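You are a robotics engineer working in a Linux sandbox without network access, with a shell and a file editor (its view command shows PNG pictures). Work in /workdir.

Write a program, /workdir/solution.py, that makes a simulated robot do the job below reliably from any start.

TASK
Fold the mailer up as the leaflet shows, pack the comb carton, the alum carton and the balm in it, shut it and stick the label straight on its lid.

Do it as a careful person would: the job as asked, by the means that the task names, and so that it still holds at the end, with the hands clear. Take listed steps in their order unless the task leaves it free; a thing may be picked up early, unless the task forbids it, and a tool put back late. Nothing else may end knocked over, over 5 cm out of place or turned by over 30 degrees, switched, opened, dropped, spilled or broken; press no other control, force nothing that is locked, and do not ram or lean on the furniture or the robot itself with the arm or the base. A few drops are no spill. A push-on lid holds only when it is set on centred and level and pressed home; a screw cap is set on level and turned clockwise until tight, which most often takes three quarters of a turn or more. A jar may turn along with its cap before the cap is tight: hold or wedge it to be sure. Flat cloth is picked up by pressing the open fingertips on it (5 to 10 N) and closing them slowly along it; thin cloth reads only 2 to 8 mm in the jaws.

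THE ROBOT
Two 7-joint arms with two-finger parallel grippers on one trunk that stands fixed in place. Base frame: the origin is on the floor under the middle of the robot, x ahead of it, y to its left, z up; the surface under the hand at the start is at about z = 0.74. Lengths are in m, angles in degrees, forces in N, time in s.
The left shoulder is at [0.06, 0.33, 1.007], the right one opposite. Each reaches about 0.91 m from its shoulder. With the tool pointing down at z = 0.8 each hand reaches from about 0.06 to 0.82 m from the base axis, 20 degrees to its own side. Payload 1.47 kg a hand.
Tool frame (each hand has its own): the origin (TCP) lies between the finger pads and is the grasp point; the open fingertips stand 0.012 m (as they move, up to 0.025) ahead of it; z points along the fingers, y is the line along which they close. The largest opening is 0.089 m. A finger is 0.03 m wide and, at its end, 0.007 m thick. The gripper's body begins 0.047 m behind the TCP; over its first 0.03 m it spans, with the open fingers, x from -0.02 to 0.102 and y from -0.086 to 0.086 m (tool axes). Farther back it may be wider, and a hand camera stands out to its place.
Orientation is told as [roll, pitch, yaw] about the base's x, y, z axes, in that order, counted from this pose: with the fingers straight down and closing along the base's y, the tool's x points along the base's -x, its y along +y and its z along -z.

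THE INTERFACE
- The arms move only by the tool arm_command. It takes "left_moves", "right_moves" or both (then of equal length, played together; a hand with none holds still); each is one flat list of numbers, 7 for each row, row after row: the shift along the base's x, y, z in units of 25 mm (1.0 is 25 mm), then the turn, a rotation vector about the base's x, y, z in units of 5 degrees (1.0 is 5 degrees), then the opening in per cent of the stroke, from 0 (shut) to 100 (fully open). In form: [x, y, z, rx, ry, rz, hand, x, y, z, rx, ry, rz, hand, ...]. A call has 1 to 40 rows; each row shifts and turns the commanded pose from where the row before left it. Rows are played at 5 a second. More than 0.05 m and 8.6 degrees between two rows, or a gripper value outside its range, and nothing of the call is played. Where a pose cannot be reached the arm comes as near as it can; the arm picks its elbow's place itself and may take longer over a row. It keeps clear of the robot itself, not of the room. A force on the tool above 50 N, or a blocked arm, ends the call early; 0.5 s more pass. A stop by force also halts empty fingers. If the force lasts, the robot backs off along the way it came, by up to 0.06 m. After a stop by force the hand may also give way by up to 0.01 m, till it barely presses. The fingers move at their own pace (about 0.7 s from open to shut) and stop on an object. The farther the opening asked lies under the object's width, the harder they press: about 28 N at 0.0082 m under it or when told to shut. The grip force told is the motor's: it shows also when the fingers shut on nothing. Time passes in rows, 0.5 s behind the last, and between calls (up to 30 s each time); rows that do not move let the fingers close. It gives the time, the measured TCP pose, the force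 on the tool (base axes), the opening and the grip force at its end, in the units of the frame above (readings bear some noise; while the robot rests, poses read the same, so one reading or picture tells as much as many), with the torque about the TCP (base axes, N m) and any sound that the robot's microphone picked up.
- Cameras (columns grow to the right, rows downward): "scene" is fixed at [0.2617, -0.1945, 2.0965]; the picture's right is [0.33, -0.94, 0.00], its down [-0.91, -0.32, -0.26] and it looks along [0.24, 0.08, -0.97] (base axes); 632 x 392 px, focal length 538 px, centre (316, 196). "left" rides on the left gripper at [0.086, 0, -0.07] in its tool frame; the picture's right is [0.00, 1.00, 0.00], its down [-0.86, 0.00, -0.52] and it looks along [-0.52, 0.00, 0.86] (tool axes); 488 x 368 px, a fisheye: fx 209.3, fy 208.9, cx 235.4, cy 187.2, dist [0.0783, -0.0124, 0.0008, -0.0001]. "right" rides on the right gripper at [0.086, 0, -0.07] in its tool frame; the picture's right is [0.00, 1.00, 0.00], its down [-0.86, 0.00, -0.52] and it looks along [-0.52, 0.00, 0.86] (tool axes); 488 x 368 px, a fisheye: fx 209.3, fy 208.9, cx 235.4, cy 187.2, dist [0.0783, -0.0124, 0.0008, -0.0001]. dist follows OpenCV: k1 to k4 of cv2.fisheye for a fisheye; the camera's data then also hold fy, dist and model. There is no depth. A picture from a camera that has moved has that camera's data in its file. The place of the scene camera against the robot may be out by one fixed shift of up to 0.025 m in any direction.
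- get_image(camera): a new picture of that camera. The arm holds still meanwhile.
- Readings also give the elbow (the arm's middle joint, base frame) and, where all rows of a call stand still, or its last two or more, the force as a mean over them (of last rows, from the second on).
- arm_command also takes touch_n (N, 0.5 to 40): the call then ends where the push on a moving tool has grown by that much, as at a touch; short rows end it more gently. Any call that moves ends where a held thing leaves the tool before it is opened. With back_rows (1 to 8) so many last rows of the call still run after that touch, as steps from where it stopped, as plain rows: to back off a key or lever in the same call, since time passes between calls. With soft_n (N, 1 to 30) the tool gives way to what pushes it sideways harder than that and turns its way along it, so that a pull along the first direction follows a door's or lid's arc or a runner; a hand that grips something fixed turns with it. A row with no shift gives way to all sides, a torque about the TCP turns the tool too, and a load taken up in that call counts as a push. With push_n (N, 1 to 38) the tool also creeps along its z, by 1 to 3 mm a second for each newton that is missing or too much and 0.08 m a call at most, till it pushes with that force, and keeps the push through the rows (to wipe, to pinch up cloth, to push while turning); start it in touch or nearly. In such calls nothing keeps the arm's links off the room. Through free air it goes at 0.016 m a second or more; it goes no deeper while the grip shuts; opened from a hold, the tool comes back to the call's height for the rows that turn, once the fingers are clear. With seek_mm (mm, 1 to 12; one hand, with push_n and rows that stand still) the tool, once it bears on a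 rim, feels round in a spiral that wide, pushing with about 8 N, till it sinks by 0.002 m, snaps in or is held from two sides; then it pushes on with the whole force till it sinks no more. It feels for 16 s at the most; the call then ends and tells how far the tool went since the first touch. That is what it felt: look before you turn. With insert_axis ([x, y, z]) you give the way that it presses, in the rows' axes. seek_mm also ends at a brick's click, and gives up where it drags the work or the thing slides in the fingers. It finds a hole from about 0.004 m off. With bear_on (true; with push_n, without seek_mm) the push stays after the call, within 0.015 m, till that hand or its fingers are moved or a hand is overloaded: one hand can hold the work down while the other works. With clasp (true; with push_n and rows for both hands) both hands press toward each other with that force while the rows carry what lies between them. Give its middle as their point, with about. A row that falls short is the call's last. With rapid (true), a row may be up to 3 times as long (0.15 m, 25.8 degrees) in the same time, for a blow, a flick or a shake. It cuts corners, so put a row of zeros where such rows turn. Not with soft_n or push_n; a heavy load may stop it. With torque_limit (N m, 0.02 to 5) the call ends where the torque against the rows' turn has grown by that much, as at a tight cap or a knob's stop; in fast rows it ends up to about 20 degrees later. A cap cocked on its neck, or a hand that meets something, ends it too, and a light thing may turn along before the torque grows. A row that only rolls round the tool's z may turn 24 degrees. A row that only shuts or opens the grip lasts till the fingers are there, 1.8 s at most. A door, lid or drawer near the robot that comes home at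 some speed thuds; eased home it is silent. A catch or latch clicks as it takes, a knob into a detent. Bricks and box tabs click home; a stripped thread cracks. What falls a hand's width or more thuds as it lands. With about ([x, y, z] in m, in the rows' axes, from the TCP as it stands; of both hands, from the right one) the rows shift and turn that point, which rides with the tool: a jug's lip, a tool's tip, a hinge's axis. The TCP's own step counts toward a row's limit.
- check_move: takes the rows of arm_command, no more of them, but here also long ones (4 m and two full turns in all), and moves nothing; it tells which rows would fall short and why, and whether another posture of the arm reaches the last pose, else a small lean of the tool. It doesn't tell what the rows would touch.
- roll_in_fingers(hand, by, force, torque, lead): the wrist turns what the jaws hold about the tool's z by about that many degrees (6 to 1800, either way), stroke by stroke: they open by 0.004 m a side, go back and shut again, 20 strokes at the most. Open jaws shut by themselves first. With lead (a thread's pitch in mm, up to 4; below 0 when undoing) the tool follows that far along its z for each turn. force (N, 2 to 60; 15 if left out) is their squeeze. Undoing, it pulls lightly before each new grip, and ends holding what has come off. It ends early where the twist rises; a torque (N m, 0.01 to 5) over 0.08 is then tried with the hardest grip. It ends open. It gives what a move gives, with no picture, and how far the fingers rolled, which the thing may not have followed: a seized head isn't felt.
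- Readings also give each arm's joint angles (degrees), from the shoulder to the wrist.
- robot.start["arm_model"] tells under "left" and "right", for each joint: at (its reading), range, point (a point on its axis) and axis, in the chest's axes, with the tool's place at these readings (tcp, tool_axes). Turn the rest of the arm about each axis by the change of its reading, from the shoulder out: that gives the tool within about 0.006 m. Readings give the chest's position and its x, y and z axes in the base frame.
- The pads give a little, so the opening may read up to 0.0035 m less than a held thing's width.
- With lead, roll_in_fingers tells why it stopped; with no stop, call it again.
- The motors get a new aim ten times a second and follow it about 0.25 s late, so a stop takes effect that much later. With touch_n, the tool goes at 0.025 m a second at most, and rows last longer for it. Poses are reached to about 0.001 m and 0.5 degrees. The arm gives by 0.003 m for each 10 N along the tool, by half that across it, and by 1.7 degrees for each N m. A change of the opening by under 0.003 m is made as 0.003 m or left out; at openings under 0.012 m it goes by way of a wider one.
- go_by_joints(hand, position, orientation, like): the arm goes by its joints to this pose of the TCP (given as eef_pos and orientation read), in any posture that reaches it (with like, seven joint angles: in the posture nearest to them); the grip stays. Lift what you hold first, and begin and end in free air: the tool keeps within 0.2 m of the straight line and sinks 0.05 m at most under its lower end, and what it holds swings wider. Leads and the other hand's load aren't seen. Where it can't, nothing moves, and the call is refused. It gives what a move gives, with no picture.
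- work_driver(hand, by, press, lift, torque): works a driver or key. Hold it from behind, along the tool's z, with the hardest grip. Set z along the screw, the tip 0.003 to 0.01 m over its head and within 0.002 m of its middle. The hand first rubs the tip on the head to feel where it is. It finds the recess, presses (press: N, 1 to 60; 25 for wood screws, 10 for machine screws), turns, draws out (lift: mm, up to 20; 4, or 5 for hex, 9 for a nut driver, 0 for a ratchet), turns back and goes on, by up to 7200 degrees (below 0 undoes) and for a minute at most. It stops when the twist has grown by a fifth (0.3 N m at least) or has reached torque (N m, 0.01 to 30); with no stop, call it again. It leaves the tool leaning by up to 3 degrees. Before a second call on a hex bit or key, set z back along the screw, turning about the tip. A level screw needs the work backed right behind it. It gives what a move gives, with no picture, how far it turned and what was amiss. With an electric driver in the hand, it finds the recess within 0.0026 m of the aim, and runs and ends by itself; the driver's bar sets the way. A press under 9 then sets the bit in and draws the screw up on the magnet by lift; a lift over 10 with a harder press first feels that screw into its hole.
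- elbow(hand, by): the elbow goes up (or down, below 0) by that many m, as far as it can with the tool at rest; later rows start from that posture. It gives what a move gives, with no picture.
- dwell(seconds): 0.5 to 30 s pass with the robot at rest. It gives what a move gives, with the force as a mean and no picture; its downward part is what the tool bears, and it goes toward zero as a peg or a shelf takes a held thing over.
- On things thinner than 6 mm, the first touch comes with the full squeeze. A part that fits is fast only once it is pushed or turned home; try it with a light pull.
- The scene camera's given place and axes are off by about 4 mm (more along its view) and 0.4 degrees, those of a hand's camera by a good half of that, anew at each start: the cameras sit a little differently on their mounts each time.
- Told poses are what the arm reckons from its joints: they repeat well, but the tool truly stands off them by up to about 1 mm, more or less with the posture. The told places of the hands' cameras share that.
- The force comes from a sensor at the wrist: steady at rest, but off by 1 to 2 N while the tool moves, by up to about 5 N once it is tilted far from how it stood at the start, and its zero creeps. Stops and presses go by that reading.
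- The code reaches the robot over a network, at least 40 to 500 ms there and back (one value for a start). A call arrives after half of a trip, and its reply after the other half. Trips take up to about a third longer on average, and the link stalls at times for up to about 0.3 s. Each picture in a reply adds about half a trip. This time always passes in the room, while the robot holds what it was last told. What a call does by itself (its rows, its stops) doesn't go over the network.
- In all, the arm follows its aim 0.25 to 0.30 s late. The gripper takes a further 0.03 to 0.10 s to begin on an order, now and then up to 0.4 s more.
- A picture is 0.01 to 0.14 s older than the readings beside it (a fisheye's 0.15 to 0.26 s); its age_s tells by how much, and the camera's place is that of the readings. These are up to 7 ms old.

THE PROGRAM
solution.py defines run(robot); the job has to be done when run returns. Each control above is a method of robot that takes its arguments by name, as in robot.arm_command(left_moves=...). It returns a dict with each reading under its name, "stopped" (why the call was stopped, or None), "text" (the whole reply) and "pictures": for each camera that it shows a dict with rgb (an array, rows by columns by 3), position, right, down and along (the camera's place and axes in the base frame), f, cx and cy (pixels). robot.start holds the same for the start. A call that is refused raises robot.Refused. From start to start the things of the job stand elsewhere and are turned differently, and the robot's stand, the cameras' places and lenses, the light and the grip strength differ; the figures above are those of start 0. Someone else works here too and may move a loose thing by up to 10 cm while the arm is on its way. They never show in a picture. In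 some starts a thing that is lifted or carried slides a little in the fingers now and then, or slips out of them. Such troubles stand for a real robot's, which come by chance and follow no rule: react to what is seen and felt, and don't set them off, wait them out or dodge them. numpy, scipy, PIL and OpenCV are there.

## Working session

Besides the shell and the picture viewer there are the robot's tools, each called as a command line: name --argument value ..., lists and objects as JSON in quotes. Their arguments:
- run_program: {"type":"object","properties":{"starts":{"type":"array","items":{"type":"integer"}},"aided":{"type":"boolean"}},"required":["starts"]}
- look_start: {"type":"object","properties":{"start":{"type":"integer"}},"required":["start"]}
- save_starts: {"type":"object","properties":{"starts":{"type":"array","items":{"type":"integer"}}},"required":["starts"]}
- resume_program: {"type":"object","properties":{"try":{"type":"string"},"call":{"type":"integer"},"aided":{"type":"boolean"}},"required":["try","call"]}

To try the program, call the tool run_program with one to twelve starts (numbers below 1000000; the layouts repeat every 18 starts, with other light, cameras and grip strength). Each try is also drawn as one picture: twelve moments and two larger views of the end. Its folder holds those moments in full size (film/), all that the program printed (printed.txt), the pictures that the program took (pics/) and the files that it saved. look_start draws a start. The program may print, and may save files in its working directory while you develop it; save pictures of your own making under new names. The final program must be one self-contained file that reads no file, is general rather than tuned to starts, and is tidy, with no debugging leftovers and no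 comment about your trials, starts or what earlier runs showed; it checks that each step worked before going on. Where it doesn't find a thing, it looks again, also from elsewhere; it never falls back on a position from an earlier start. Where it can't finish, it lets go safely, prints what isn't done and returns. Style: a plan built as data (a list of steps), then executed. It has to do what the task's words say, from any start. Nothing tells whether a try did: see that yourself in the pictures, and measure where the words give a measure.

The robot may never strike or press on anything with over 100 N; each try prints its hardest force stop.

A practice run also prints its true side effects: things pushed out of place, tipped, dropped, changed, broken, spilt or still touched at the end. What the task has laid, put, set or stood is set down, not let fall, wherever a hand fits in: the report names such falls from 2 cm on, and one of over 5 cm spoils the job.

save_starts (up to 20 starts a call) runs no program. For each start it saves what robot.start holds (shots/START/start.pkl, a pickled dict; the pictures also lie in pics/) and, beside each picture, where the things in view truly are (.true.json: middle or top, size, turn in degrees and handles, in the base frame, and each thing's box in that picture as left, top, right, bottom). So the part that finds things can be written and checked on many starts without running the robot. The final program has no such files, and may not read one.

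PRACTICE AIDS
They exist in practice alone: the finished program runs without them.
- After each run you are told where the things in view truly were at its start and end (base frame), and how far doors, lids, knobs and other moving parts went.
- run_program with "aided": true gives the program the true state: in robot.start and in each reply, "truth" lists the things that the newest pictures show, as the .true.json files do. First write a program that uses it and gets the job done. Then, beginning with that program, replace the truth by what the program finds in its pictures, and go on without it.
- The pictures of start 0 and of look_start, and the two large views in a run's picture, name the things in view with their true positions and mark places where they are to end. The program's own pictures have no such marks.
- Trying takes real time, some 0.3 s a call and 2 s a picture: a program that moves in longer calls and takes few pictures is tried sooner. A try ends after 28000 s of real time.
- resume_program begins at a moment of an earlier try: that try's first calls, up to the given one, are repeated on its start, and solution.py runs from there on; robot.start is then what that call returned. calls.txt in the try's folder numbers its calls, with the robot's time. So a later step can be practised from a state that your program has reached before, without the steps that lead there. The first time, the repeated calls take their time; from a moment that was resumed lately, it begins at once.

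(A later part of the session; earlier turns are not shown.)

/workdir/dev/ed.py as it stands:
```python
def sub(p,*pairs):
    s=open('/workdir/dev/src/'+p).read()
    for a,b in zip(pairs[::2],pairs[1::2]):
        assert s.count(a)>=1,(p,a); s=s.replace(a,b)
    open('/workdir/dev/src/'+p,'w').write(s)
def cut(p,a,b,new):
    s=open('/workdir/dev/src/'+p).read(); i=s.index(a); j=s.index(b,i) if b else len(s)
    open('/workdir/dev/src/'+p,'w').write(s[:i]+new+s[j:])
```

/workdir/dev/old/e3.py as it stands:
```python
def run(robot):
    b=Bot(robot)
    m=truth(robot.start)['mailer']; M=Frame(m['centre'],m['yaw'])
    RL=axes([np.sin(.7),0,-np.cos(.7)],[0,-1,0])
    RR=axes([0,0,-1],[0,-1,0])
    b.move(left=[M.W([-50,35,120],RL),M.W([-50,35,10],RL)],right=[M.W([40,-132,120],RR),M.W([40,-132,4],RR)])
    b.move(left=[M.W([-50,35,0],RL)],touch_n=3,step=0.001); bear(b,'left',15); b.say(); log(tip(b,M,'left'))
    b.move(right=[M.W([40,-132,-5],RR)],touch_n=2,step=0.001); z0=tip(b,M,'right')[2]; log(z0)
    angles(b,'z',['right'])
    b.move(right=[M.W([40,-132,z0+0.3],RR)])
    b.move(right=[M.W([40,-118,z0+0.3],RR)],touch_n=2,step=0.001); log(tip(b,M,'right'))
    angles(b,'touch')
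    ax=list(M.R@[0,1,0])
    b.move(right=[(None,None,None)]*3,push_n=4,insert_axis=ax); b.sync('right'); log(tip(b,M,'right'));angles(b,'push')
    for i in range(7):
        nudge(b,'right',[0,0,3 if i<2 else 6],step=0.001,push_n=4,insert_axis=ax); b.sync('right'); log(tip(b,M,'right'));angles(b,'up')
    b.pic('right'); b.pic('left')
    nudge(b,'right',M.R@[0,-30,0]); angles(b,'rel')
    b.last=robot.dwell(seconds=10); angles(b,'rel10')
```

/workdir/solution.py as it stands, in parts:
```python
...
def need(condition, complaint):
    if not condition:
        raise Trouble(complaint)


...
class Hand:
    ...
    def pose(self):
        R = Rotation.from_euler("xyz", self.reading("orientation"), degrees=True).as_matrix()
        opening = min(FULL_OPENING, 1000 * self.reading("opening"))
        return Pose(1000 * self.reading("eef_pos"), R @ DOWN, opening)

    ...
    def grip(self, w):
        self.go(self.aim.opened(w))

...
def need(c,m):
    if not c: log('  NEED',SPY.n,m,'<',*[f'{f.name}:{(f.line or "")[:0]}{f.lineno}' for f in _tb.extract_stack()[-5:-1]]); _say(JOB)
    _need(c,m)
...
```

View /tmp/a.png

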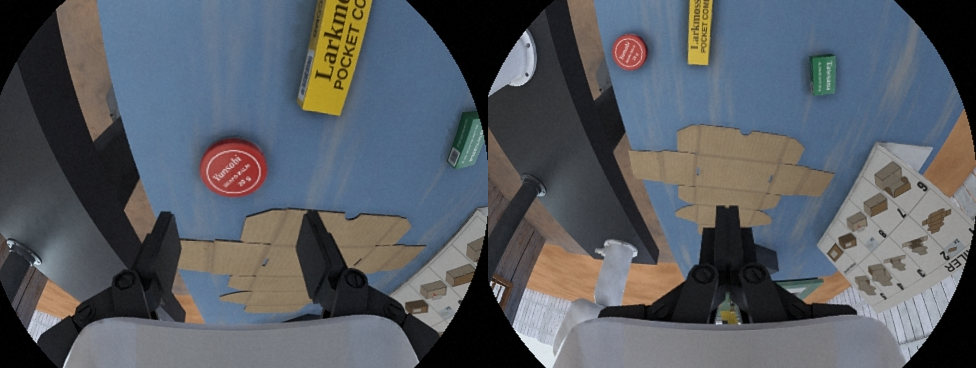

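```bash
cd /workdir/dev; grep -n "def pick_up" -A75 src/p8_pack.py
```

```text
28:def pick_up(job, good, leans):
29-    hand = job.hands[LEFT]
30-    grasp, lack = best_grasp(job, good, leans)
31-    for _ in range(5):
32-        job.fly(LEFT, grasp.plus(62 * Z))
33-        job.photograph(LEFT)
34-        if good not in job.sight_goods():
35-            job.goods[good] = seek(job, good)
36-        grasp, lack = best_grasp(job, good, leans)
37-        if not hand.strayed_from(grasp.plus(62 * Z), 20, 15):
38-            break
39-    else:
40-        raise Trouble(f"the {good.name} does not lie still")
41-    need(lack < 6, f"there is no room for the fingers beside the {good.name}")
42-    hand.go(grasp.plus(40 * Z), grasp.plus(15 * Z))
43-    hand.go(grasp, touch_n=10)
44-    need(not hand.strayed_from(grasp, 4), f"the fingers did not get down beside the {good.name}")
45-    hand.go(grasp.opened(good.width + 2).plus(Z))
46-    hand.grip(0)
47-    need(abs(hand.pose.w - good.width + 1.5) < 4, f"the fingers missed the {good.name}")
48-    hand.carries = hand.aim
49-    hand.shift((CARRY_HEIGHT - GOOD_HEIGHT / 2) * Z)
50-
51-
52-def set_down(hand, pose):
53-    """Lower a good to the pose, or until it stands on something, and let go of it."""
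54-    hand.go(pose.plus(20 * Z), step=18)
55-    hand.go(pose, touch_n=8)
56-    need(hand.pose.w > 10, "the load slipped from the fingers")
57-    hand.carries = None
58-    hand.grip(hand.pose.w + 7)
59-
60-
61-def seek(job, good):
62-    """Look for a good from several places above the table."""
63-    for x, y, twist in ((460, 330, 0), (430, 300, -110), (560, 150, 60), (400, 430, 90)):
64-        job.fly(LEFT, tips_at((x, y, TABLE + 250), tool(Z, heading(twist))))
65-        frame = find_good(good, job.photograph(), job.room)
66-        if frame:
67-            return frame
68-    raise Trouble(f"the {good.name} is nowhere to be seen")
69-
70-
71-def set_aside(job, good, aside):
72-    """Move a good to the nearest free spot that lies some way `aside`, as that map tells."""
73-    hand, room, xy = job.hands[LEFT], job.room, job.room.grid.xy
74-    pick_up(job, good, (10, -25))
75-    start = job.goods[good].origin[:2]
76-    margin = np.min([aside - 20, room.clear - 110, room.inside - 25] + [
77-        np.linalg.norm(xy - frame.origin[:2], axis=2) - other.length / 2 - 35
78-        for other, frame in job.goods.items() if other != good], 0) - good.length / 2
79-    reach = np.linalg.norm(xy - hand.arm.shoulder[:2], axis=2)
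80-    cost = (np.linalg.norm(xy - start, axis=2)
81-            + 20 * ((-margin).clip(0) + (abs(reach - 440) - 130).clip(0)))
82-    shift = np.array([*(xy.reshape(-1, 2)[cost.argmin()] - start), 0])
83-    hand.shift(shift, step=25)
84-    set_down(hand, hand.carries.plus(shift - Z))
85-    job.goods[good] = Frame(*(start + shift[:2]), job.goods[good].yaw)
86-    hand.shift(70 * Z)
87-
88-
89-def slide_box(job, distance):
90-    """Take the box by its front wall and slide it to the right."""
91-    job.stand_off(LEFT)
92-    job.grip_front_wall(RIGHT, 38)
93-    job.hands[RIGHT].shift(job.box.R @ X * distance, step=10)
94-    job.mailer.update(zip("xy", job.box.point(distance * X)))
95-    job.stand_off(RIGHT)
96-    job.look()
97-
98-
99-def spot_in_box(job, good):
100-    """Where in the box (u, v) a new picture from the left hand shows the good, if it does."""
101-    view, top = job.photograph(LEFT)[0], CARD + GOOD_HEIGHT * (1 if good == COMB else 2)
102-    spots = np.array([[(u, v, top) for u in range(-80, 75, 2)] for v in range(-40, 41, 2)])
103-    shown = spots[view.sample(good.colour, view.project(job.box.point(spots))) > 0.5]
```

```bash
cd /workdir/dev; grep -n "def grip" -A22 src/p4*.py; grep -n "def fingers_ahead" -A12 src/*.py; grep -n "def tips_at" -A10 src/*.py; cat s/e3.py
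```

```text
167:    def grip(self, w):
168-        self.go(self.aim.opened(w))
169-
170-    def push(self, force, direction, *poses, **options):
171-        """Push with this force, at rest or on the way through the poses."""
172-        self.go(*(poses or [self.aim] * 7), insert_axis=list(map(float, direction)),
173-                push_n=float(np.clip(force - self.zero @ direction, 1, 38)), **options)
174-
175-    def ease_off(self, shift):
176-        """Leave a push, during which the arm's true aim has crept on."""
177-        self.shift(shift, step=np.linalg.norm(shift) / 3)
178-        self.resync()
179-
180-    def bear(self, force):
181-        """Sink until the fingers press straight down with this force."""
182-        lowest = self.aim.p[2] - GIVE * force - 10
183-        for _ in range(8):
184-            excess = self.force - force * Z
185-            excess[:2] *= np.linalg.norm(excess[:2]) > 4
186-            if np.linalg.norm(excess) < 1 + force / 10 or self.aim.p[2] < lowest:
187-                break
188-            self.shift(np.clip(GIVE * excess, -7, 7))
189-        need(self.force[2] > force / 2, "the fingers found nothing to press on")
src/p0_geometry.py:159:def fingers_ahead(w):
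src/p0_geometry.py-160-    """How far the fingertips stand ahead of the tool centre point at this opening."""
src/p0_geometry.py-161-    return np.sqrt(55 ** 2 - (w / 2 - 9) ** 2) - 29.9
src/p0_geometry.py-162-
src/p0_geometry.py-163-
src/p0_geometry.py-164-def tips_at(point, R, w=0.0, spot=(0, 0, 0)):
src/p0_geometry.py-165-    """The pose that puts a spot of the fingertips (tool axes, from their middle) at a point."""
src/p0_geometry.py-166-    return Pose(np.asarray(point, float) - R @ (np.asarray(spot) + fingers_ahead(w) * Z), R, w)
src/p0_geometry.py-167-
src/p0_geometry.py-168-
src/p0_geometry.py-169-def leading_corner(R, w, direction):
src/p0_geometry.py-170-    """The spot of the fingertips that comes first when they move in this direction."""
src/p0_geometry.py-171-    return np.clip(30 * (direction @ R), -1, 1) * [15, w / 2 + 7, 0]
src/p0_geometry.py:164:def tips_at(point, R, w=0.0, spot=(0, 0, 0)):
src/p0_geometry.py-165-    """The pose that puts a spot of the fingertips (tool axes, from their middle) at a point."""
src/p0_geometry.py-166-    return Pose(np.asarray(point, float) - R @ (np.asarray(spot) + fingers_ahead(w) * Z), R, w)
src/p0_geometry.py-167-
src/p0_geometry.py-168-
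src/p0_geometry.py-169-def leading_corner(R, w, direction):
src/p0_geometry.py-170-    """The spot of the fingertips that comes first when they move in this direction."""
src/p0_geometry.py-171-    return np.clip(30 * (direction @ R), -1, 1) * [15, w / 2 + 7, 0]
src/p0_geometry.py-172-
src/p0_geometry.py-173-
src/p0_geometry.py-174-def blade(R, point, normal):
def _probe(job):
    hand=job.hands[LEFT]
    if job.goods[COMB].origin[0] > 700:
        job.mailer['back']=90
        pick_up(job, COMB, [0])
        _say(job)
        put_back(job)
        job.stand_off(LEFT)
        _say(job)
        return
    good=BALM
    grasp,_=best_grasp(job,good,[10]); job.fly(LEFT,grasp.plus(62*Z)); job.photograph(LEFT); job.sight_goods()
    grasp,_=best_grasp(job,good,[10]); hand.go(grasp.plus(40*Z))
    def rep(tag): return f"{tag} F{_r(hand.force)} w{hand.pose.w:.1f} z{hand.tips()[2]-TABLE:.1f}"
    for new in (0,1):
      for off in (3,-5,6,-7,2,-1):
        grasp=grasp.plus(off*grasp.R[:,1]); o=[]
        try:
            hand.go(grasp.plus(20*Z),grasp.plus(15*Z)); hand.go(grasp,touch_n=10); o.append(rep('down'))
            if new:
                tips = grasp.p + fingers_ahead(grasp.w) * grasp.R[:, 2]
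                hand.go(*(tips_at(tips, grasp.R, good.width + gap).opened(good.width + gap + 4) for gap in (14, 10, 6, 2, -2)))
            else: hand.go(grasp.opened(good.width + 2).plus(Z))
            o.append(rep('narrow')); hand.grip(0); o.append(rep('grip'))
        except Trouble as t: o.append('TROUBLE '+str(t)[:80]+rep(''))
        log(new,off,*o)
        hand.go(hand.aim.opened(grasp.w),hand.aim.opened(grasp.w),grasp.plus(20*Z))
PLAN[1:]=[Step('probe',_probe)]
```

```bash
cd /workdir/dev; sed -n 1,27p src/p8_pack.py; sed -n 103,200p src/p8_pack.py; grep -n "Good(" src/*.py; grep -n "def grasps\|def best_grasp" -A32 src/*.py | head -90
```

```text
# ---------------------------------------------------------------- packing

CARRY_HEIGHT = 42.0                   # of the fingertips, for a good on its way over the table
LENGTHWISE = tool(Z, heading(177))    # the tool's axes for fingers that lie along the box


def best_grasp(job, good, leans):
    """The left hand's best pose for taking a good by its long sides, and the room that it lacks.

    A positive lean takes the wrist toward the side that the camera is on.
    """
    hand, frame, options = job.hands[LEFT], job.goods[good], []
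    things = np.vstack([MAILER.points(job.mailer),
                        *(other.top(job.goods[other]) for other in job.goods if other != good)])
    things = np.vstack([things[things[:, 2] > TABLE + 5], [0, 0, 0]])
    for lean in leans:
        for angle in range(0, 360, 30) if good == BALM else (frame.yaw, frame.yaw + 180):
            pose = tips_at(frame.origin + max(8, 4 + 15 * sin(abs(lean))) * Z,
                           leaning(lean, heading(angle), heading(angle)), good.width + 18)
            body = pose.p + np.array([(112, 0, -60), (0, 70, -60), (0, -70, -60)]) @ pose.R.T
            lack = max(0, -clearance(pose, things))
            cost = (2 * lack + hand.arm.posture(pose)[0] + np.linalg.norm(between(hand.aim, pose)[1]) / 100
                    + max(0, 10 - job.room.grid.at(job.room.clear, body).min()) / 2)
            options.append((cost, pose, lack))
    return min(options, key=lambda option: option[0])[1:]


    shown = spots[view.sample(good.colour, view.project(job.box.point(spots))) > 0.5]
    tr('inbox', good.name, round(4 * len(shown) / good.length / good.width, 2), _r(shown.mean(0)) if len(shown) else '')
    return tuple(shown.mean(0)[:2]) if 4 * len(shown) > 0.12 * good.length * good.width else None


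def settle(job, good):
    """Whether a good that has slipped lies in the box; if so, a fingertip drags it to its place."""
    hand, last_u = job.hands[LEFT], 8    # farther right, the hands would meet

    def above(u, v, z):
        return job.box(tips_at((u, v, z), LENGTHWISE))

    job.press_wall(RIGHT, "side")
    job.fly(LEFT, above(last_u, -28, 120))
    for _ in range(5):
        spot = spot_in_box(job, good)
        if not spot:
            return False
        du, dv = np.subtract(good.place[:2], spot)
        if abs(du) < (3 if good == COMB else 8) and dv < 6:    # the wings and the flap have room
            break
        u, v = max(-55, min(spot[0], last_u, last_u - du)), np.clip(-14 - dv, -27, -14)
        end = min(u + du, last_u)
        hand.go(above(u, v, 95))
        hand.go(above(u, v, 14), touch_n=3)
        tr('touched', _r(job.box.local(hand.tips())))
        hand.push(4, -Z, *[hand.aim] * 3, hand.aim.plus(job.box.R @ (end - u, -14 - v, 0)), step=3)
        tr('dragged', _r(job.box.local(hand.tips())))
        hand.ease_off(15 * Z)
        hand.go(above(end, -20, 100), above(last_u, -28, 120))
    return True


def pack(job, good):
    """Set a good down in the box: the comb on its floor, the others on the comb."""
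    hand, lengthwise = job.hands[LEFT], good == COMB
    lean, (u, v, z) = 0 if lengthwise else 15, good.place
    R, lane = (LENGTHWISE, -30) if lengthwise else (leaning(lean, -Y, -Y), -15)

    def at(*point):
        return job.box(tips_at(point, R, good.width)).opened(0)

    if good.name in job.lifted:
        lying = job.sight_goods().get(good)
        if not lying or np.linalg.norm(lying.origin - job.box.origin) < 170:
            if settle(job, good):
                del job.goods[good]
                return
            slide_box(job, 75)    # it may lie or lean against the wall
            job.sight_goods()
        job.lifted.remove(good.name)
    if best_grasp(job, good, [lean])[1] > 3:
        set_aside(job, good, job.room.grid.distance_from([at_places(job.place, FOR_THE_REST.room)]))
    if lengthwise:
        job.press_wall(RIGHT, "side")    # the knuckles will lean on the lid and turn the box a little
    else:
        job.stand_off(RIGHT)
    pick_up(job, good, [lean])
    job.lifted.add(good.name)
    hand.shift(job.box.R @ (min(0, -260 - job.box.local(hand.aim.p)[0]), 0, 0))
    hand.go(*hand.crossing(at(-260, lane, CARRY_HEIGHT)), at(-250, lane, 60))
    if not job.hands[RIGHT].holds:
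        job.look()
    way_in = [at(-170, lane, 90), at(u, lane, 90), at(u, v + 4, 84), at(u, v + 4, 52)]
    hand.go(*way_in, step=18)
    set_down(hand, at(u, v, z))
    hand.go(*(pose.opened(hand.aim.w) for pose in way_in[:0:-1]), step=20)
    need(spot_in_box(job, good), f"the {good.name} is not in the box")
    del job.goods[good]


src/p3_room.py:3:class Good(NamedTuple):
src/p3_room.py:17:COMB = Good("comb carton", "yellow", 110, 28, (0, -13, 23))
src/p3_room.py:18:ALUM = Good("alum carton", "green", 60, 36, (-27, -3, 28))
src/p3_room.py:19:BALM = Good("balm", "red", 53, 53, (27, -5, 28))
src/p8_pack.py:7:def best_grasp(job, good, leans):
src/p8_pack.py-8-    """The left hand's best pose for taking a good by its long sides, and the room that it lacks.
src/p8_pack.py-9-
src/p8_pack.py-10-    A positive lean takes the wrist toward the side that the camera is on.
src/p8_pack.py-11-    """
src/p8_pack.py-12-    hand, frame, options = job.hands[LEFT], job.goods[good], []
src/p8_pack.py-13-    things = np.vstack([MAILER.points(job.mailer),
src/p8_pack.py-14-                        *(other.top(job.goods[other]) for other in job.goods if other != good)])
src/p8_pack.py-15-    things = np.vstack([things[things[:, 2] > TABLE + 5], [0, 0, 0]])
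src/p8_pack.py-16-    for lean in leans:
src/p8_pack.py-17-        for angle in range(0, 360, 30) if good == BALM else (frame.yaw, frame.yaw + 180):
src/p8_pack.py-18-            pose = tips_at(frame.origin + max(8, 4 + 15 * sin(abs(lean))) * Z,
src/p8_pack.py-19-                           leaning(lean, heading(angle), heading(angle)), good.width + 18)
src/p8_pack.py-20-            body = pose.p + np.array([(112, 0, -60), (0, 70, -60), (0, -70, -60)]) @ pose.R.T
src/p8_pack.py-21-            lack = max(0, -clearance(pose, things))
src/p8_pack.py-22-            cost = (2 * lack + hand.arm.posture(pose)[0] + np.linalg.norm(between(hand.aim, pose)[1]) / 100
src/p8_pack.py-23-                    + max(0, 10 - job.room.grid.at(job.room.clear, body).min()) / 2)
src/p8_pack.py-24-            options.append((cost, pose, lack))
src/p8_pack.py-25-    return min(options, key=lambda option: option[0])[1:]
src/p8_pack.py-26-
src/p8_pack.py-27-
src/p8_pack.py-28-def pick_up(job, good, leans):
src/p8_pack.py-29-    hand = job.hands[LEFT]
src/p8_pack.py-30-    grasp, lack = best_grasp(job, good, leans)
src/p8_pack.py-31-    for _ in range(5):
src/p8_pack.py-32-        job.fly(LEFT, grasp.plus(62 * Z))
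src/p8_pack.py-33-        job.photograph(LEFT)
src/p8_pack.py-34-        if good not in job.sight_goods():
src/p8_pack.py-35-            job.goods[good] = seek(job, good)
src/p8_pack.py-36-        grasp, lack = best_grasp(job, good, leans)
src/p8_pack.py-37-        if not hand.strayed_from(grasp.plus(62 * Z), 20, 15):
src/p8_pack.py-38-            break
src/p8_pack.py-39-    else:
```

```bash
cd /workdir; ls -d */ | tail -5; d=$(ls -d */072* 2>/dev/null | head -1); echo $d; f=$(ls -d tries/072*76* runs/072*76* 2>/dev/null); echo $f; grep -n -i "50\b.*N\|force" $f/calls.txt | head -5; cat $f/printed.txt | tail -20
```

```text
dev/
pics/
runs/
shots/
start0/
runs/072_start68
runs/072_start76
50:50 86.0 s arm_command
250:250 422.4 s arm_command
264:264 450.4 s arm_command
330:330 550.9 s arm_command
350:350 583.1 s arm_command
Trying to lay the mailer square to the robot: stopped in row 1 (left hand): the force on the tool passed its limit at 50 N (the readings are from after the stop); the commanded pose is now the measured one.
The mailer is folded, packed, shut and labelled.
```

```bash
cd /workdir; cat runs/076_*/printed.txt | cut -c1-220 | head -20; sed -n 95,168p dev/src/p4*.py
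```

```text
        self.call("arm_command", **options, **{
            f"{hand.name}_moves": np.ravel([row(*leg) for leg in zip((hand.aim, *path), path)]).tolist()
            for hand, path in paths.items()})
        stop, short = self.reply["stopped"] or "", "out of reach" in self.reply["text"]
        astray = short and any(hand.strayed_from(path[-1]) for hand, path in paths.items())
        holders = {hand: [hand.aim] for hand in self.hands if hand.holds and hand not in paths}
        for hand, path in paths.items():
            hand.aim = path[-1]
        if stop or short or "push_n" in options:
            for hand in self.hands if stop else paths:
                hand.resync()
        parted, touched = "left the tool" in stop, "as was asked" in stop
        need(not (parted and any(hand.carries for hand in self.hands)), "the load slipped from the fingers")
        need(parted or touched or not stop, stop)
        need(stop or not astray, "a hand fell short of its pose")
        if stop and holders:    # a stop takes the push off both hands
            self.move(holders)
        return int(re.search(r"row (\d+)", stop)[1]) if parted else None if touched else len(path)


def clearance(pose, points):
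    """How far a hand that comes along its fingers to this pose stays from the points."""
    x, y, z = ((points - pose.p) @ pose.R - fingers_ahead(pose.w) * Z).T
    parts = ((-15, 15, pose.w / 2 + 11, 0),         # fingers: from x, to x, half width, depth
             (-18, 18, 50 + 0.38 * pose.w, 50),     # their linkage
             (-28, 112, 52, 62), (-57, 0, 30, 105))    # the body and what it bears
    return min(np.max([x0 - x, x - x1, abs(y) - half, z + depth], 0).min()
               for x0, x1, half, depth in parts)


class Hand:
    def __init__(self, rig, side):
        self.rig, self.side, self.name = rig, side, "left" if side == LEFT else "right"
        self.arm = Arm(rig.robot.start["arm_model"][self.name], rig.reply["chest position"])
        self.aim = self.pose            # the pose last asked for
        self.zero = np.zeros(3)         # the force reading in free air
        self.holds = None               # how or where it keeps the mailer in place
        self.carries = None             # while it carries a thing: the pose to take that back to

    def reading(self, name):
        return np.array(self.rig.reply[f"{self.name}_{name}"], float)

    @property
    def pose(self):
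        R = Rotation.from_euler("xyz", self.reading("orientation"), degrees=True).as_matrix()
        opening = min(FULL_OPENING, 1000 * self.reading("opening"))
        return Pose(1000 * self.reading("eef_pos"), R @ DOWN, opening)

    @property
    def force(self):
        return self.reading("contact_force") - self.zero

    def tips(self, spot=(0, 0, 0)):
        p, R, w = self.pose
        return p + R @ (np.asarray(spot) + fingers_ahead(w) * Z)

    def resync(self):
        self.aim = self.pose.opened(self.aim.w)

    def strayed_from(self, pose, distance=10, angle=4):
        shift, spin = between(self.pose, pose)
        return np.linalg.norm(shift) > distance or np.linalg.norm(spin) > angle

    def go(self, *poses, **options):
        self.rig.move({self: poses}, **options)

    def shift(self, shift, **options):
        self.go(self.aim.plus(shift), **options)

    def withdraw(self, distance):
        self.shift(-distance * self.aim.R[:, 2])

    def grip(self, w):
        self.go(self.aim.opened(w))
```

```bash
cd /workdir; ls runs | tail -6; for f in runs/07[3-6]_*/printed.txt; do echo $f; cut -c1-230 $f | head -14; done
```

```text
074_start71
075_start71
075_start76
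076_start62
076_start71
076_start76
runs/073_start71/printed.txt
[0.0, -0.0, 1.0069] [  60.   330.  1006.9]
690 213 900 [690.2 213.  900.2] 655 [10.5, 37.0, 0.0, 76.0, 0.0, 66.8, 53.6] []
710 213 900 [710.2 213.3 900. ] 674 [10.2, 41.9, -0.1, 68.0, 0.1, 69.8, 53.2] []
725 213 900 [725.2 213.1 900.6] 688 [10.0, 46.2, -0.1, 60.6, 0.1, 72.9, 53.0] []
745 213 900 [745.8 213.1 901.1] 708 [9.7, 53.7, -0.2, 47.6, 0.2, 78.4, 52.7] []
690 213 850 [691.1 212.8 850.3] 647 [10.7, 39.9, -0.2, 79.6, 0.2, 60.2, 53.5] []
710 213 850 [710.9 212.8 851.7] 666 [10.4, 44.4, -0.3, 71.9, 0.3, 63.4, 53.1] []
725 213 850 [724.9 212.8 851.6] 680 [10.2, 48.0, -0.3, 65.5, 0.3, 66.1, 52.9] []
745 213 850 [745.5 212.6 851.2] 701 [9.9, 54.5, -0.4, 54.2, 0.4, 71.0, 52.6] []
690 400 850 [690.5 399.  849.9] 640 [-4.3, 38.4, -2.6, 82.3, 2.0, 59.1, 35.6] []
710 400 850 [710.5 400.  850.8] 659 [-4.4, 42.8, -2.6, 74.7, 2.1, 62.2, 35.8] []
725 400 850 [725.6 399.6 851.1] 674 [-4.4, 46.5, -2.5, 68.3, 2.1, 65.0, 36.0] []
745 400 850 [745.4 400.4 850.1] 694 [-4.6, 52.4, -2.5, 58.2, 2.2, 69.2, 36.3] []
runs/074_start71/printed.txt
runs/075_start71/printed.txt
runs/075_start76/printed.txt
runs/076_start62/printed.txt
runs/076_start71/printed.txt
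runs/076_start76/printed.txt
```

```bash
cd /workdir; ls runs/076_start62; for f in runs/076_start62 runs/076_start76; do for g in $f/*.txt $f/*.log; do [ -f $g ] && case $g in *calls.txt|*printed.txt) ;; *) echo $g; cut -c1-230 $g | tail -16;; esac; done; done
```

```text
calls.txt
dev.pkl
film
film.png
log.txt
pics
printed.txt
solution.py
runs/076_start62/log.txt
  mounts [2.11,1.64,1.07,0.04,0.03,-0.03] [0.32,2.0,-0.08,0.04,-0.5,-0.29] stations [305,80] [440,10] [395,35]
0 3 down F[0,0,0] w70.8 z8.7 narrow F[0,0,0] w55.2 z6.0 grip F[0,0,0] w51.9 z5.5
0 -5 down F[0,0,0] w70.8 z7.8 narrow F[0,0,0] w54.7 z5.6 grip F[0,0,0] w51.9 z5.2
0 6 down F[0,0,0] w70.8 z8.0 narrow F[0,0,0] w54.7 z5.5 grip F[0,0,0] w51.9 z5.0
0 -7 down F[0,0,0] w70.8 z8.3 narrow F[0,0,0] w54.7 z5.9 grip F[0,0,1] w51.9 z5.5
0 2 down F[0,0,0] w70.8 z7.9 narrow F[0,0,0] w54.7 z5.6 grip F[0,0,0] w51.9 z5.2
0 -1 down F[0,0,0] w70.8 z8.4 narrow F[0,0,0] w54.7 z6.2 grip F[0,0,0] w51.9 z5.8
1 3 down F[0,0,0] w70.8 z8.0 narrow F[0,0,0] w54.5 z8.6 grip F[0,0,0] w51.9 z8.3
1 -5 down F[0,0,0] w70.8 z8.0 narrow F[0,0,0] w54.7 z8.3 grip F[0,0,0] w51.9 z7.9
1 6 down F[0,0,0] w70.8 z8.3 narrow F[0,0,0] w54.7 z8.4 grip F[0,0,0] w51.9 z8.0
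1 -7 down F[0,0,0] w70.8 z7.7 narrow F[0,0,0] w54.7 z8.6 grip F[0,0,0] w51.9 z8.2
1 2 down F[0,0,0] w70.8 z7.8 narrow F[0,0,0] w55.2 z8.0 grip F[0,0,0] w51.9 z7.7
1 -1 down F[0,0,0] w70.8 z7.7 narrow F[0,0,0] w54.7 z7.8 grip F[-1,0,3] w51.9 z8.4
  103 <1 _probe @38 [319,103,-110] err [0.4,-0.6,0.5]
END 103 t 191 max err [0.4,0.6,0.5]
wall 05:29 05:33 cpu 23
runs/076_start76/log.txt
  mounts [-1.99,2.68,-0.31,0.01,-0.22,0.13] [1.92,0.52,-2.03,0.17,-0.38,0.12] stations [440,0] [480,0] [465,10]
0 3 down F[0,0,0] w70.8 z7.7 narrow F[0,0,0] w54.8 z5.5 grip F[0,0,0] w52.5 z5.2
0 -5 down F[0,0,0] w71.3 z8.4 narrow F[0,0,0] w55.1 z5.0 grip F[0,0,0] w51.9 z4.9
0 6 down F[0,0,0] w70.8 z8.4 narrow F[0,0,0] w54.8 z5.8 grip F[0,0,0] w51.9 z5.6
0 -7 down F[0,0,0] w71.3 z8.5 narrow F[0,0,0] w55.1 z5.5 grip F[0,0,0] w51.9 z5.0
0 2 down F[0,0,0] w71.3 z8.2 narrow F[-1,0,0] w55.1 z5.6 grip F[-1,0,0] w51.9 z5.0
0 -1 down F[0,0,0] w70.8 z7.9 narrow F[0,0,0] w54.8 z5.3 grip F[0,0,0] w51.9 z4.9
1 3 down F[0,0,0] w70.8 z8.2 narrow F[-1,0,0] w55.1 z8.6 grip F[-1,0,0] w51.9 z8.0
1 -5 down F[0,0,0] w71.3 z7.5 narrow F[0,1,0] w55.1 z8.6 grip F[-1,0,0] w51.9 z8.1
1 6 down F[0,1,0] w71.3 z7.9 narrow F[0,0,0] w55.1 z8.0 grip F[0,1,0] w51.9 z7.5
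1 -7 down F[0,1,0] w71.3 z8.0 narrow F[-1,0,0] w54.8 z7.7 grip F[0,0,0] w51.9 z7.8
1 2 down F[-1,0,0] w71.3 z7.6 narrow F[0,1,0] w54.8 z8.4 grip F[0,0,0] w51.9 z8.0
1 -1 down F[-1,0,0] w71.3 z7.1 narrow F[0,1,0] w55.1 z8.1 grip F[0,0,0] w51.9 z7.6
  103 <1 _probe @38 [454,28,172] err [-1.1,0.8,0.3]
END 103 t 164 max err [1.1,0.8,0.3]
wall 05:29 05:33 cpu 22
```

```bash
cd /workdir/dev; cat > s/e.py <<'EOF'
from ed import *
sub('p8_pack.py', '''    hand.grip(0)
    need(abs(hand.pose.w - good.width + 1.5) < 4, f"the fingers missed the {good.name}")
''', '''    hand.grip(good.width - 8)    # shut any farther, empty fingers would reach down to the table
    need(abs(hand.pose.w - good.width + 1.5) < 4, f"the fingers missed the {good.name}")
    hand.grip(0)
''')
EOF
PYTHONPATH=. python s/e.py; ./mk final; cp ../solution.py old/final_077.py; diff old/final_072.py ../solution.py; python -m pyflakes ../solution.py 2>&1 | head; grep -n -i "start [0-9]\|trial\|debug\|\btr(\|\bpk(\|open(\|truth\|pickle" ../solution.py | head; wc -l ../solution.py
```

```text
590c590,591
< FOLDED = 225.0     # the least distance of the wrist from the shoulder
---
> STRETCHED = 705.0  # the greatest distance of the wrist from the shoulder
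> FOLDED = 225.0     # the least one
624,625c625,626
<     def unfolded(self, pose):
<         """The pose, moved outward if the arm cannot fold up that tightly."""
---
>     def within_reach(self, pose):
>         """The pose, moved outward or inward if the arm cannot fold up or stretch that far."""
627,628c628,629
<         lacking = np.sqrt(max(0, FOLDED ** 2 - height ** 2)) - level
<         return pose.plus(max(0, lacking) * heading(self.direction(pose)))
---
>         bounds = np.sqrt((np.square([FOLDED, STRETCHED]) - height ** 2).clip(0))
>         return pose.plus((np.clip(level, *bounds) - level) * heading(self.direction(pose)))
682,683c683,684
<         stop, text = self.reply["stopped"] or "", self.reply["text"]
<         astray = "out of reach" in text and any(hand.strayed_from(path[-1]) for hand, path in paths.items())
---
>         stop, short = self.reply["stopped"] or "", "out of reach" in self.reply["text"]
>         astray = short and any(hand.strayed_from(path[-1]) for hand, path in paths.items())
687c688
<         if stop or astray or "push_n" in options:
---
>         if stop or short or "push_n" in options:
799c800,801
<         first, last = (pose.plus(Z * max(0, TABLE + height - pose.p[2])) for pose in (self.aim, goal))
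---
>         first, last = (self.arm.within_reach(pose.plus(Z * max(0, TABLE + height - pose.p[2])))
>                        for pose in (self.aim, goal))
801c803
<             self.go(self.arm.unfolded(first))
---
>             self.go(first)
1485c1487
<     hand.grip(0)
---
>     hand.grip(good.width - 8)    # shut any farther, empty fingers would reach down to the table
1486a1489
>     hand.grip(0)
1722,1723c1725,1726
< def label_place(job):
<     return Frame(*job.box.point(LABEL_U * X)[:2], job.box.yaw)
---
> def label_place(job, turn=0.0):
>     return Frame(*job.box.point(LABEL_U * X)[:2], job.box.yaw + turn)
1763c1766,1767
<         aligned = label_place(job)(held.relative(hand.aim))
---
>         swing = wrap(job.box.yaw + 180 - bearing(hand.aim.R[:, 2]))
>         aligned = label_place(job, swing / 12)(held.relative(hand.aim))    # held aslant, it turns as it lands
python3.13: No module named pyflakes
1914 ../solution.py
```

```bash
cd /workdir/dev; ./mk; timeout 300 python mock.py 0 2>&1 | tail -8 | cut -c1-200; ./mk final; cmp ../solution.py old/final_077.py && echo same; sed -n 1755,1785p ../solution.py
```

```text
#0 calls 98 pics 25 rows 70 quare to the robot: the fingers missed the comb carton. ; NEED 70 the fingers missed the comb carton < clear_the_way:1159 g:2002 set_aside:1523 pick_up:1495 ; PRINT Trying 
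same


def align_label(job):
    """Turn and shift the held label until it hangs squarely over its place."""
    hand = job.hands[RIGHT]
    job.fly(LEFT, job.box(tips_at((-30, -20, 190), leaning(30, -X, FRONTWARD))))
    for _ in range(4):
        job.look()
        level = job.views[0].swung(Crease(hand.tips(), hand.aim.R[:, 2] * (1, 1, 0)), 28)
        held = find_label([level], label_place(job), 24, 50, hand.tips()[2] - TABLE)
        need(held, "the label is not seen in the fingers")
        swing = wrap(job.box.yaw + 180 - bearing(hand.aim.R[:, 2]))
        aligned = label_place(job, swing / 12)(held.relative(hand.aim))    # held aslant, it turns as it lands
        settled = not hand.strayed_from(aligned, 6, 4)
        hand.go(aligned, step=10, turn=4)
        if settled:
            return
    raise Trouble("the label keeps sliding in the fingers")


def lay_label(job):
    """Lay the label's far end on the lid, press it there and let go."""
    hand, presser, R = job.hands[RIGHT], job.hands[LEFT], leaning(11, -X, FRONTWARD)
    if "label" in job.lifted and label_on_lid(job):
        return
    x, y, _ = job.feeder.origin
    job.fly(RIGHT, tips_at((np.clip(x, 380, 560), y + 70, TABLE + 190), tool(Z, -Y)))
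    feeder = find_feeder(job.photograph(RIGHT), x, y, 110)
    if feeder or not hand.carries:
        job.feeder = feeder or seek_feeder(job)
        take_label(job)
```

```bash
cd /workdir/dev; grep -n -i "opening\|\.w\b\|width" mock.py | head -20
```

```text
10:        s.start=pickle.load(open(f'/workdir/shots/{n}/start.pkl','rb')); s.T={}; s.W=collections.OrderedDict(); s.calls=0; s.t=0; s.pics=0
14:        s.q={h:np.array(s.start[h+'_joint angles']) for h in ARM}; s.w={h:88.8 for h in ARM}; s.F={h:np.zeros(3) for h in ARM}
16:        f=[x.name for x in traceback.extract_stack() if x.filename=='solution.py' and x.name not in('g','go','move','call','run','carry_out','shift','<lambda>','_look2')]; k='/'.join(f[-3:])+' '+k; s.W[k]=max(s.W.get(k,-1e9),round(v))
24:        C=geo.cloud(s.w[h])[0][::5]@s.R[h].T+s.p[h]*1000
36:            M=G['MAILER']; C=geo.cloud(s.w[h])[0][::3]@s.R[h].T+s.p[h]*1000
43:            w=s.w[h]; fr=[f for f in traceback.extract_stack()]; names=[f.name for f in fr]
45:            if fs and h=='left' and w==0 and (job.hands[-1].carries or 'grip' in names and 'pick_up' in names): w=fs[0].f_locals['good'].width-1
48:            r.update({h+'_eef_pos':s.p[h].tolist(),h+'_orientation':Rot.from_matrix(s.R[h]@D).as_euler('xyz',degrees=True).tolist(),h+'_opening':w/1000,h+'_contact_force':s.F[h].tolist(),h+'_joint angles':s.q[h].tolist(),h+'_elbow':ARM[h].fk(s.q[h])[2][3].tolist(),h+'_gripper_force':0})
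56:                s.p[h]=s.p[h]+r[:3]*.025; s.R[h]=Rot.from_rotvec(r[3:6]*5,degrees=True).as_matrix()@s.R[h]; s.w[h]=r[6]*.888; s.F[h]=-np.array(insert_axis)*push_n if push_n else np.zeros(3)
84:    if R.W: print('     ',', '.join(f'{k}={v}' for k,v in R.W.items()))
```

```bash
cd /workdir/dev; sed -i "45s/ and w==0 and / and w<fs[0].f_locals['good'].width-5 and /" mock.py; ./mk; timeout 300 python mock.py 0 2>&1 | tail -8 | cut -c1-400; ./mk final; cmp ../solution.py old/final_077.py && echo same
```

```text
#0 calls 490 pics 140 rows 1640 stations [445,0] [530,0] [465,0] ; aside comb carton [560,302] ; aside alum carton [444,278] ; steer 1 1 to [445,0,-90] via [524,-60,-92] got [445,0,-90] ; steer -1 -1 to [530,0,-90] via [528,0,-90] got [530,0,-90] ; steer 1 1 to [465,0,-90] via [478,0,-90] got [465,0,-90] ; heard click at 253 ; heard click at 254 ; heard click at 255 ; heard click at 256 ; heard cl
      let_go/withdraw/play l hits front=3
same
```

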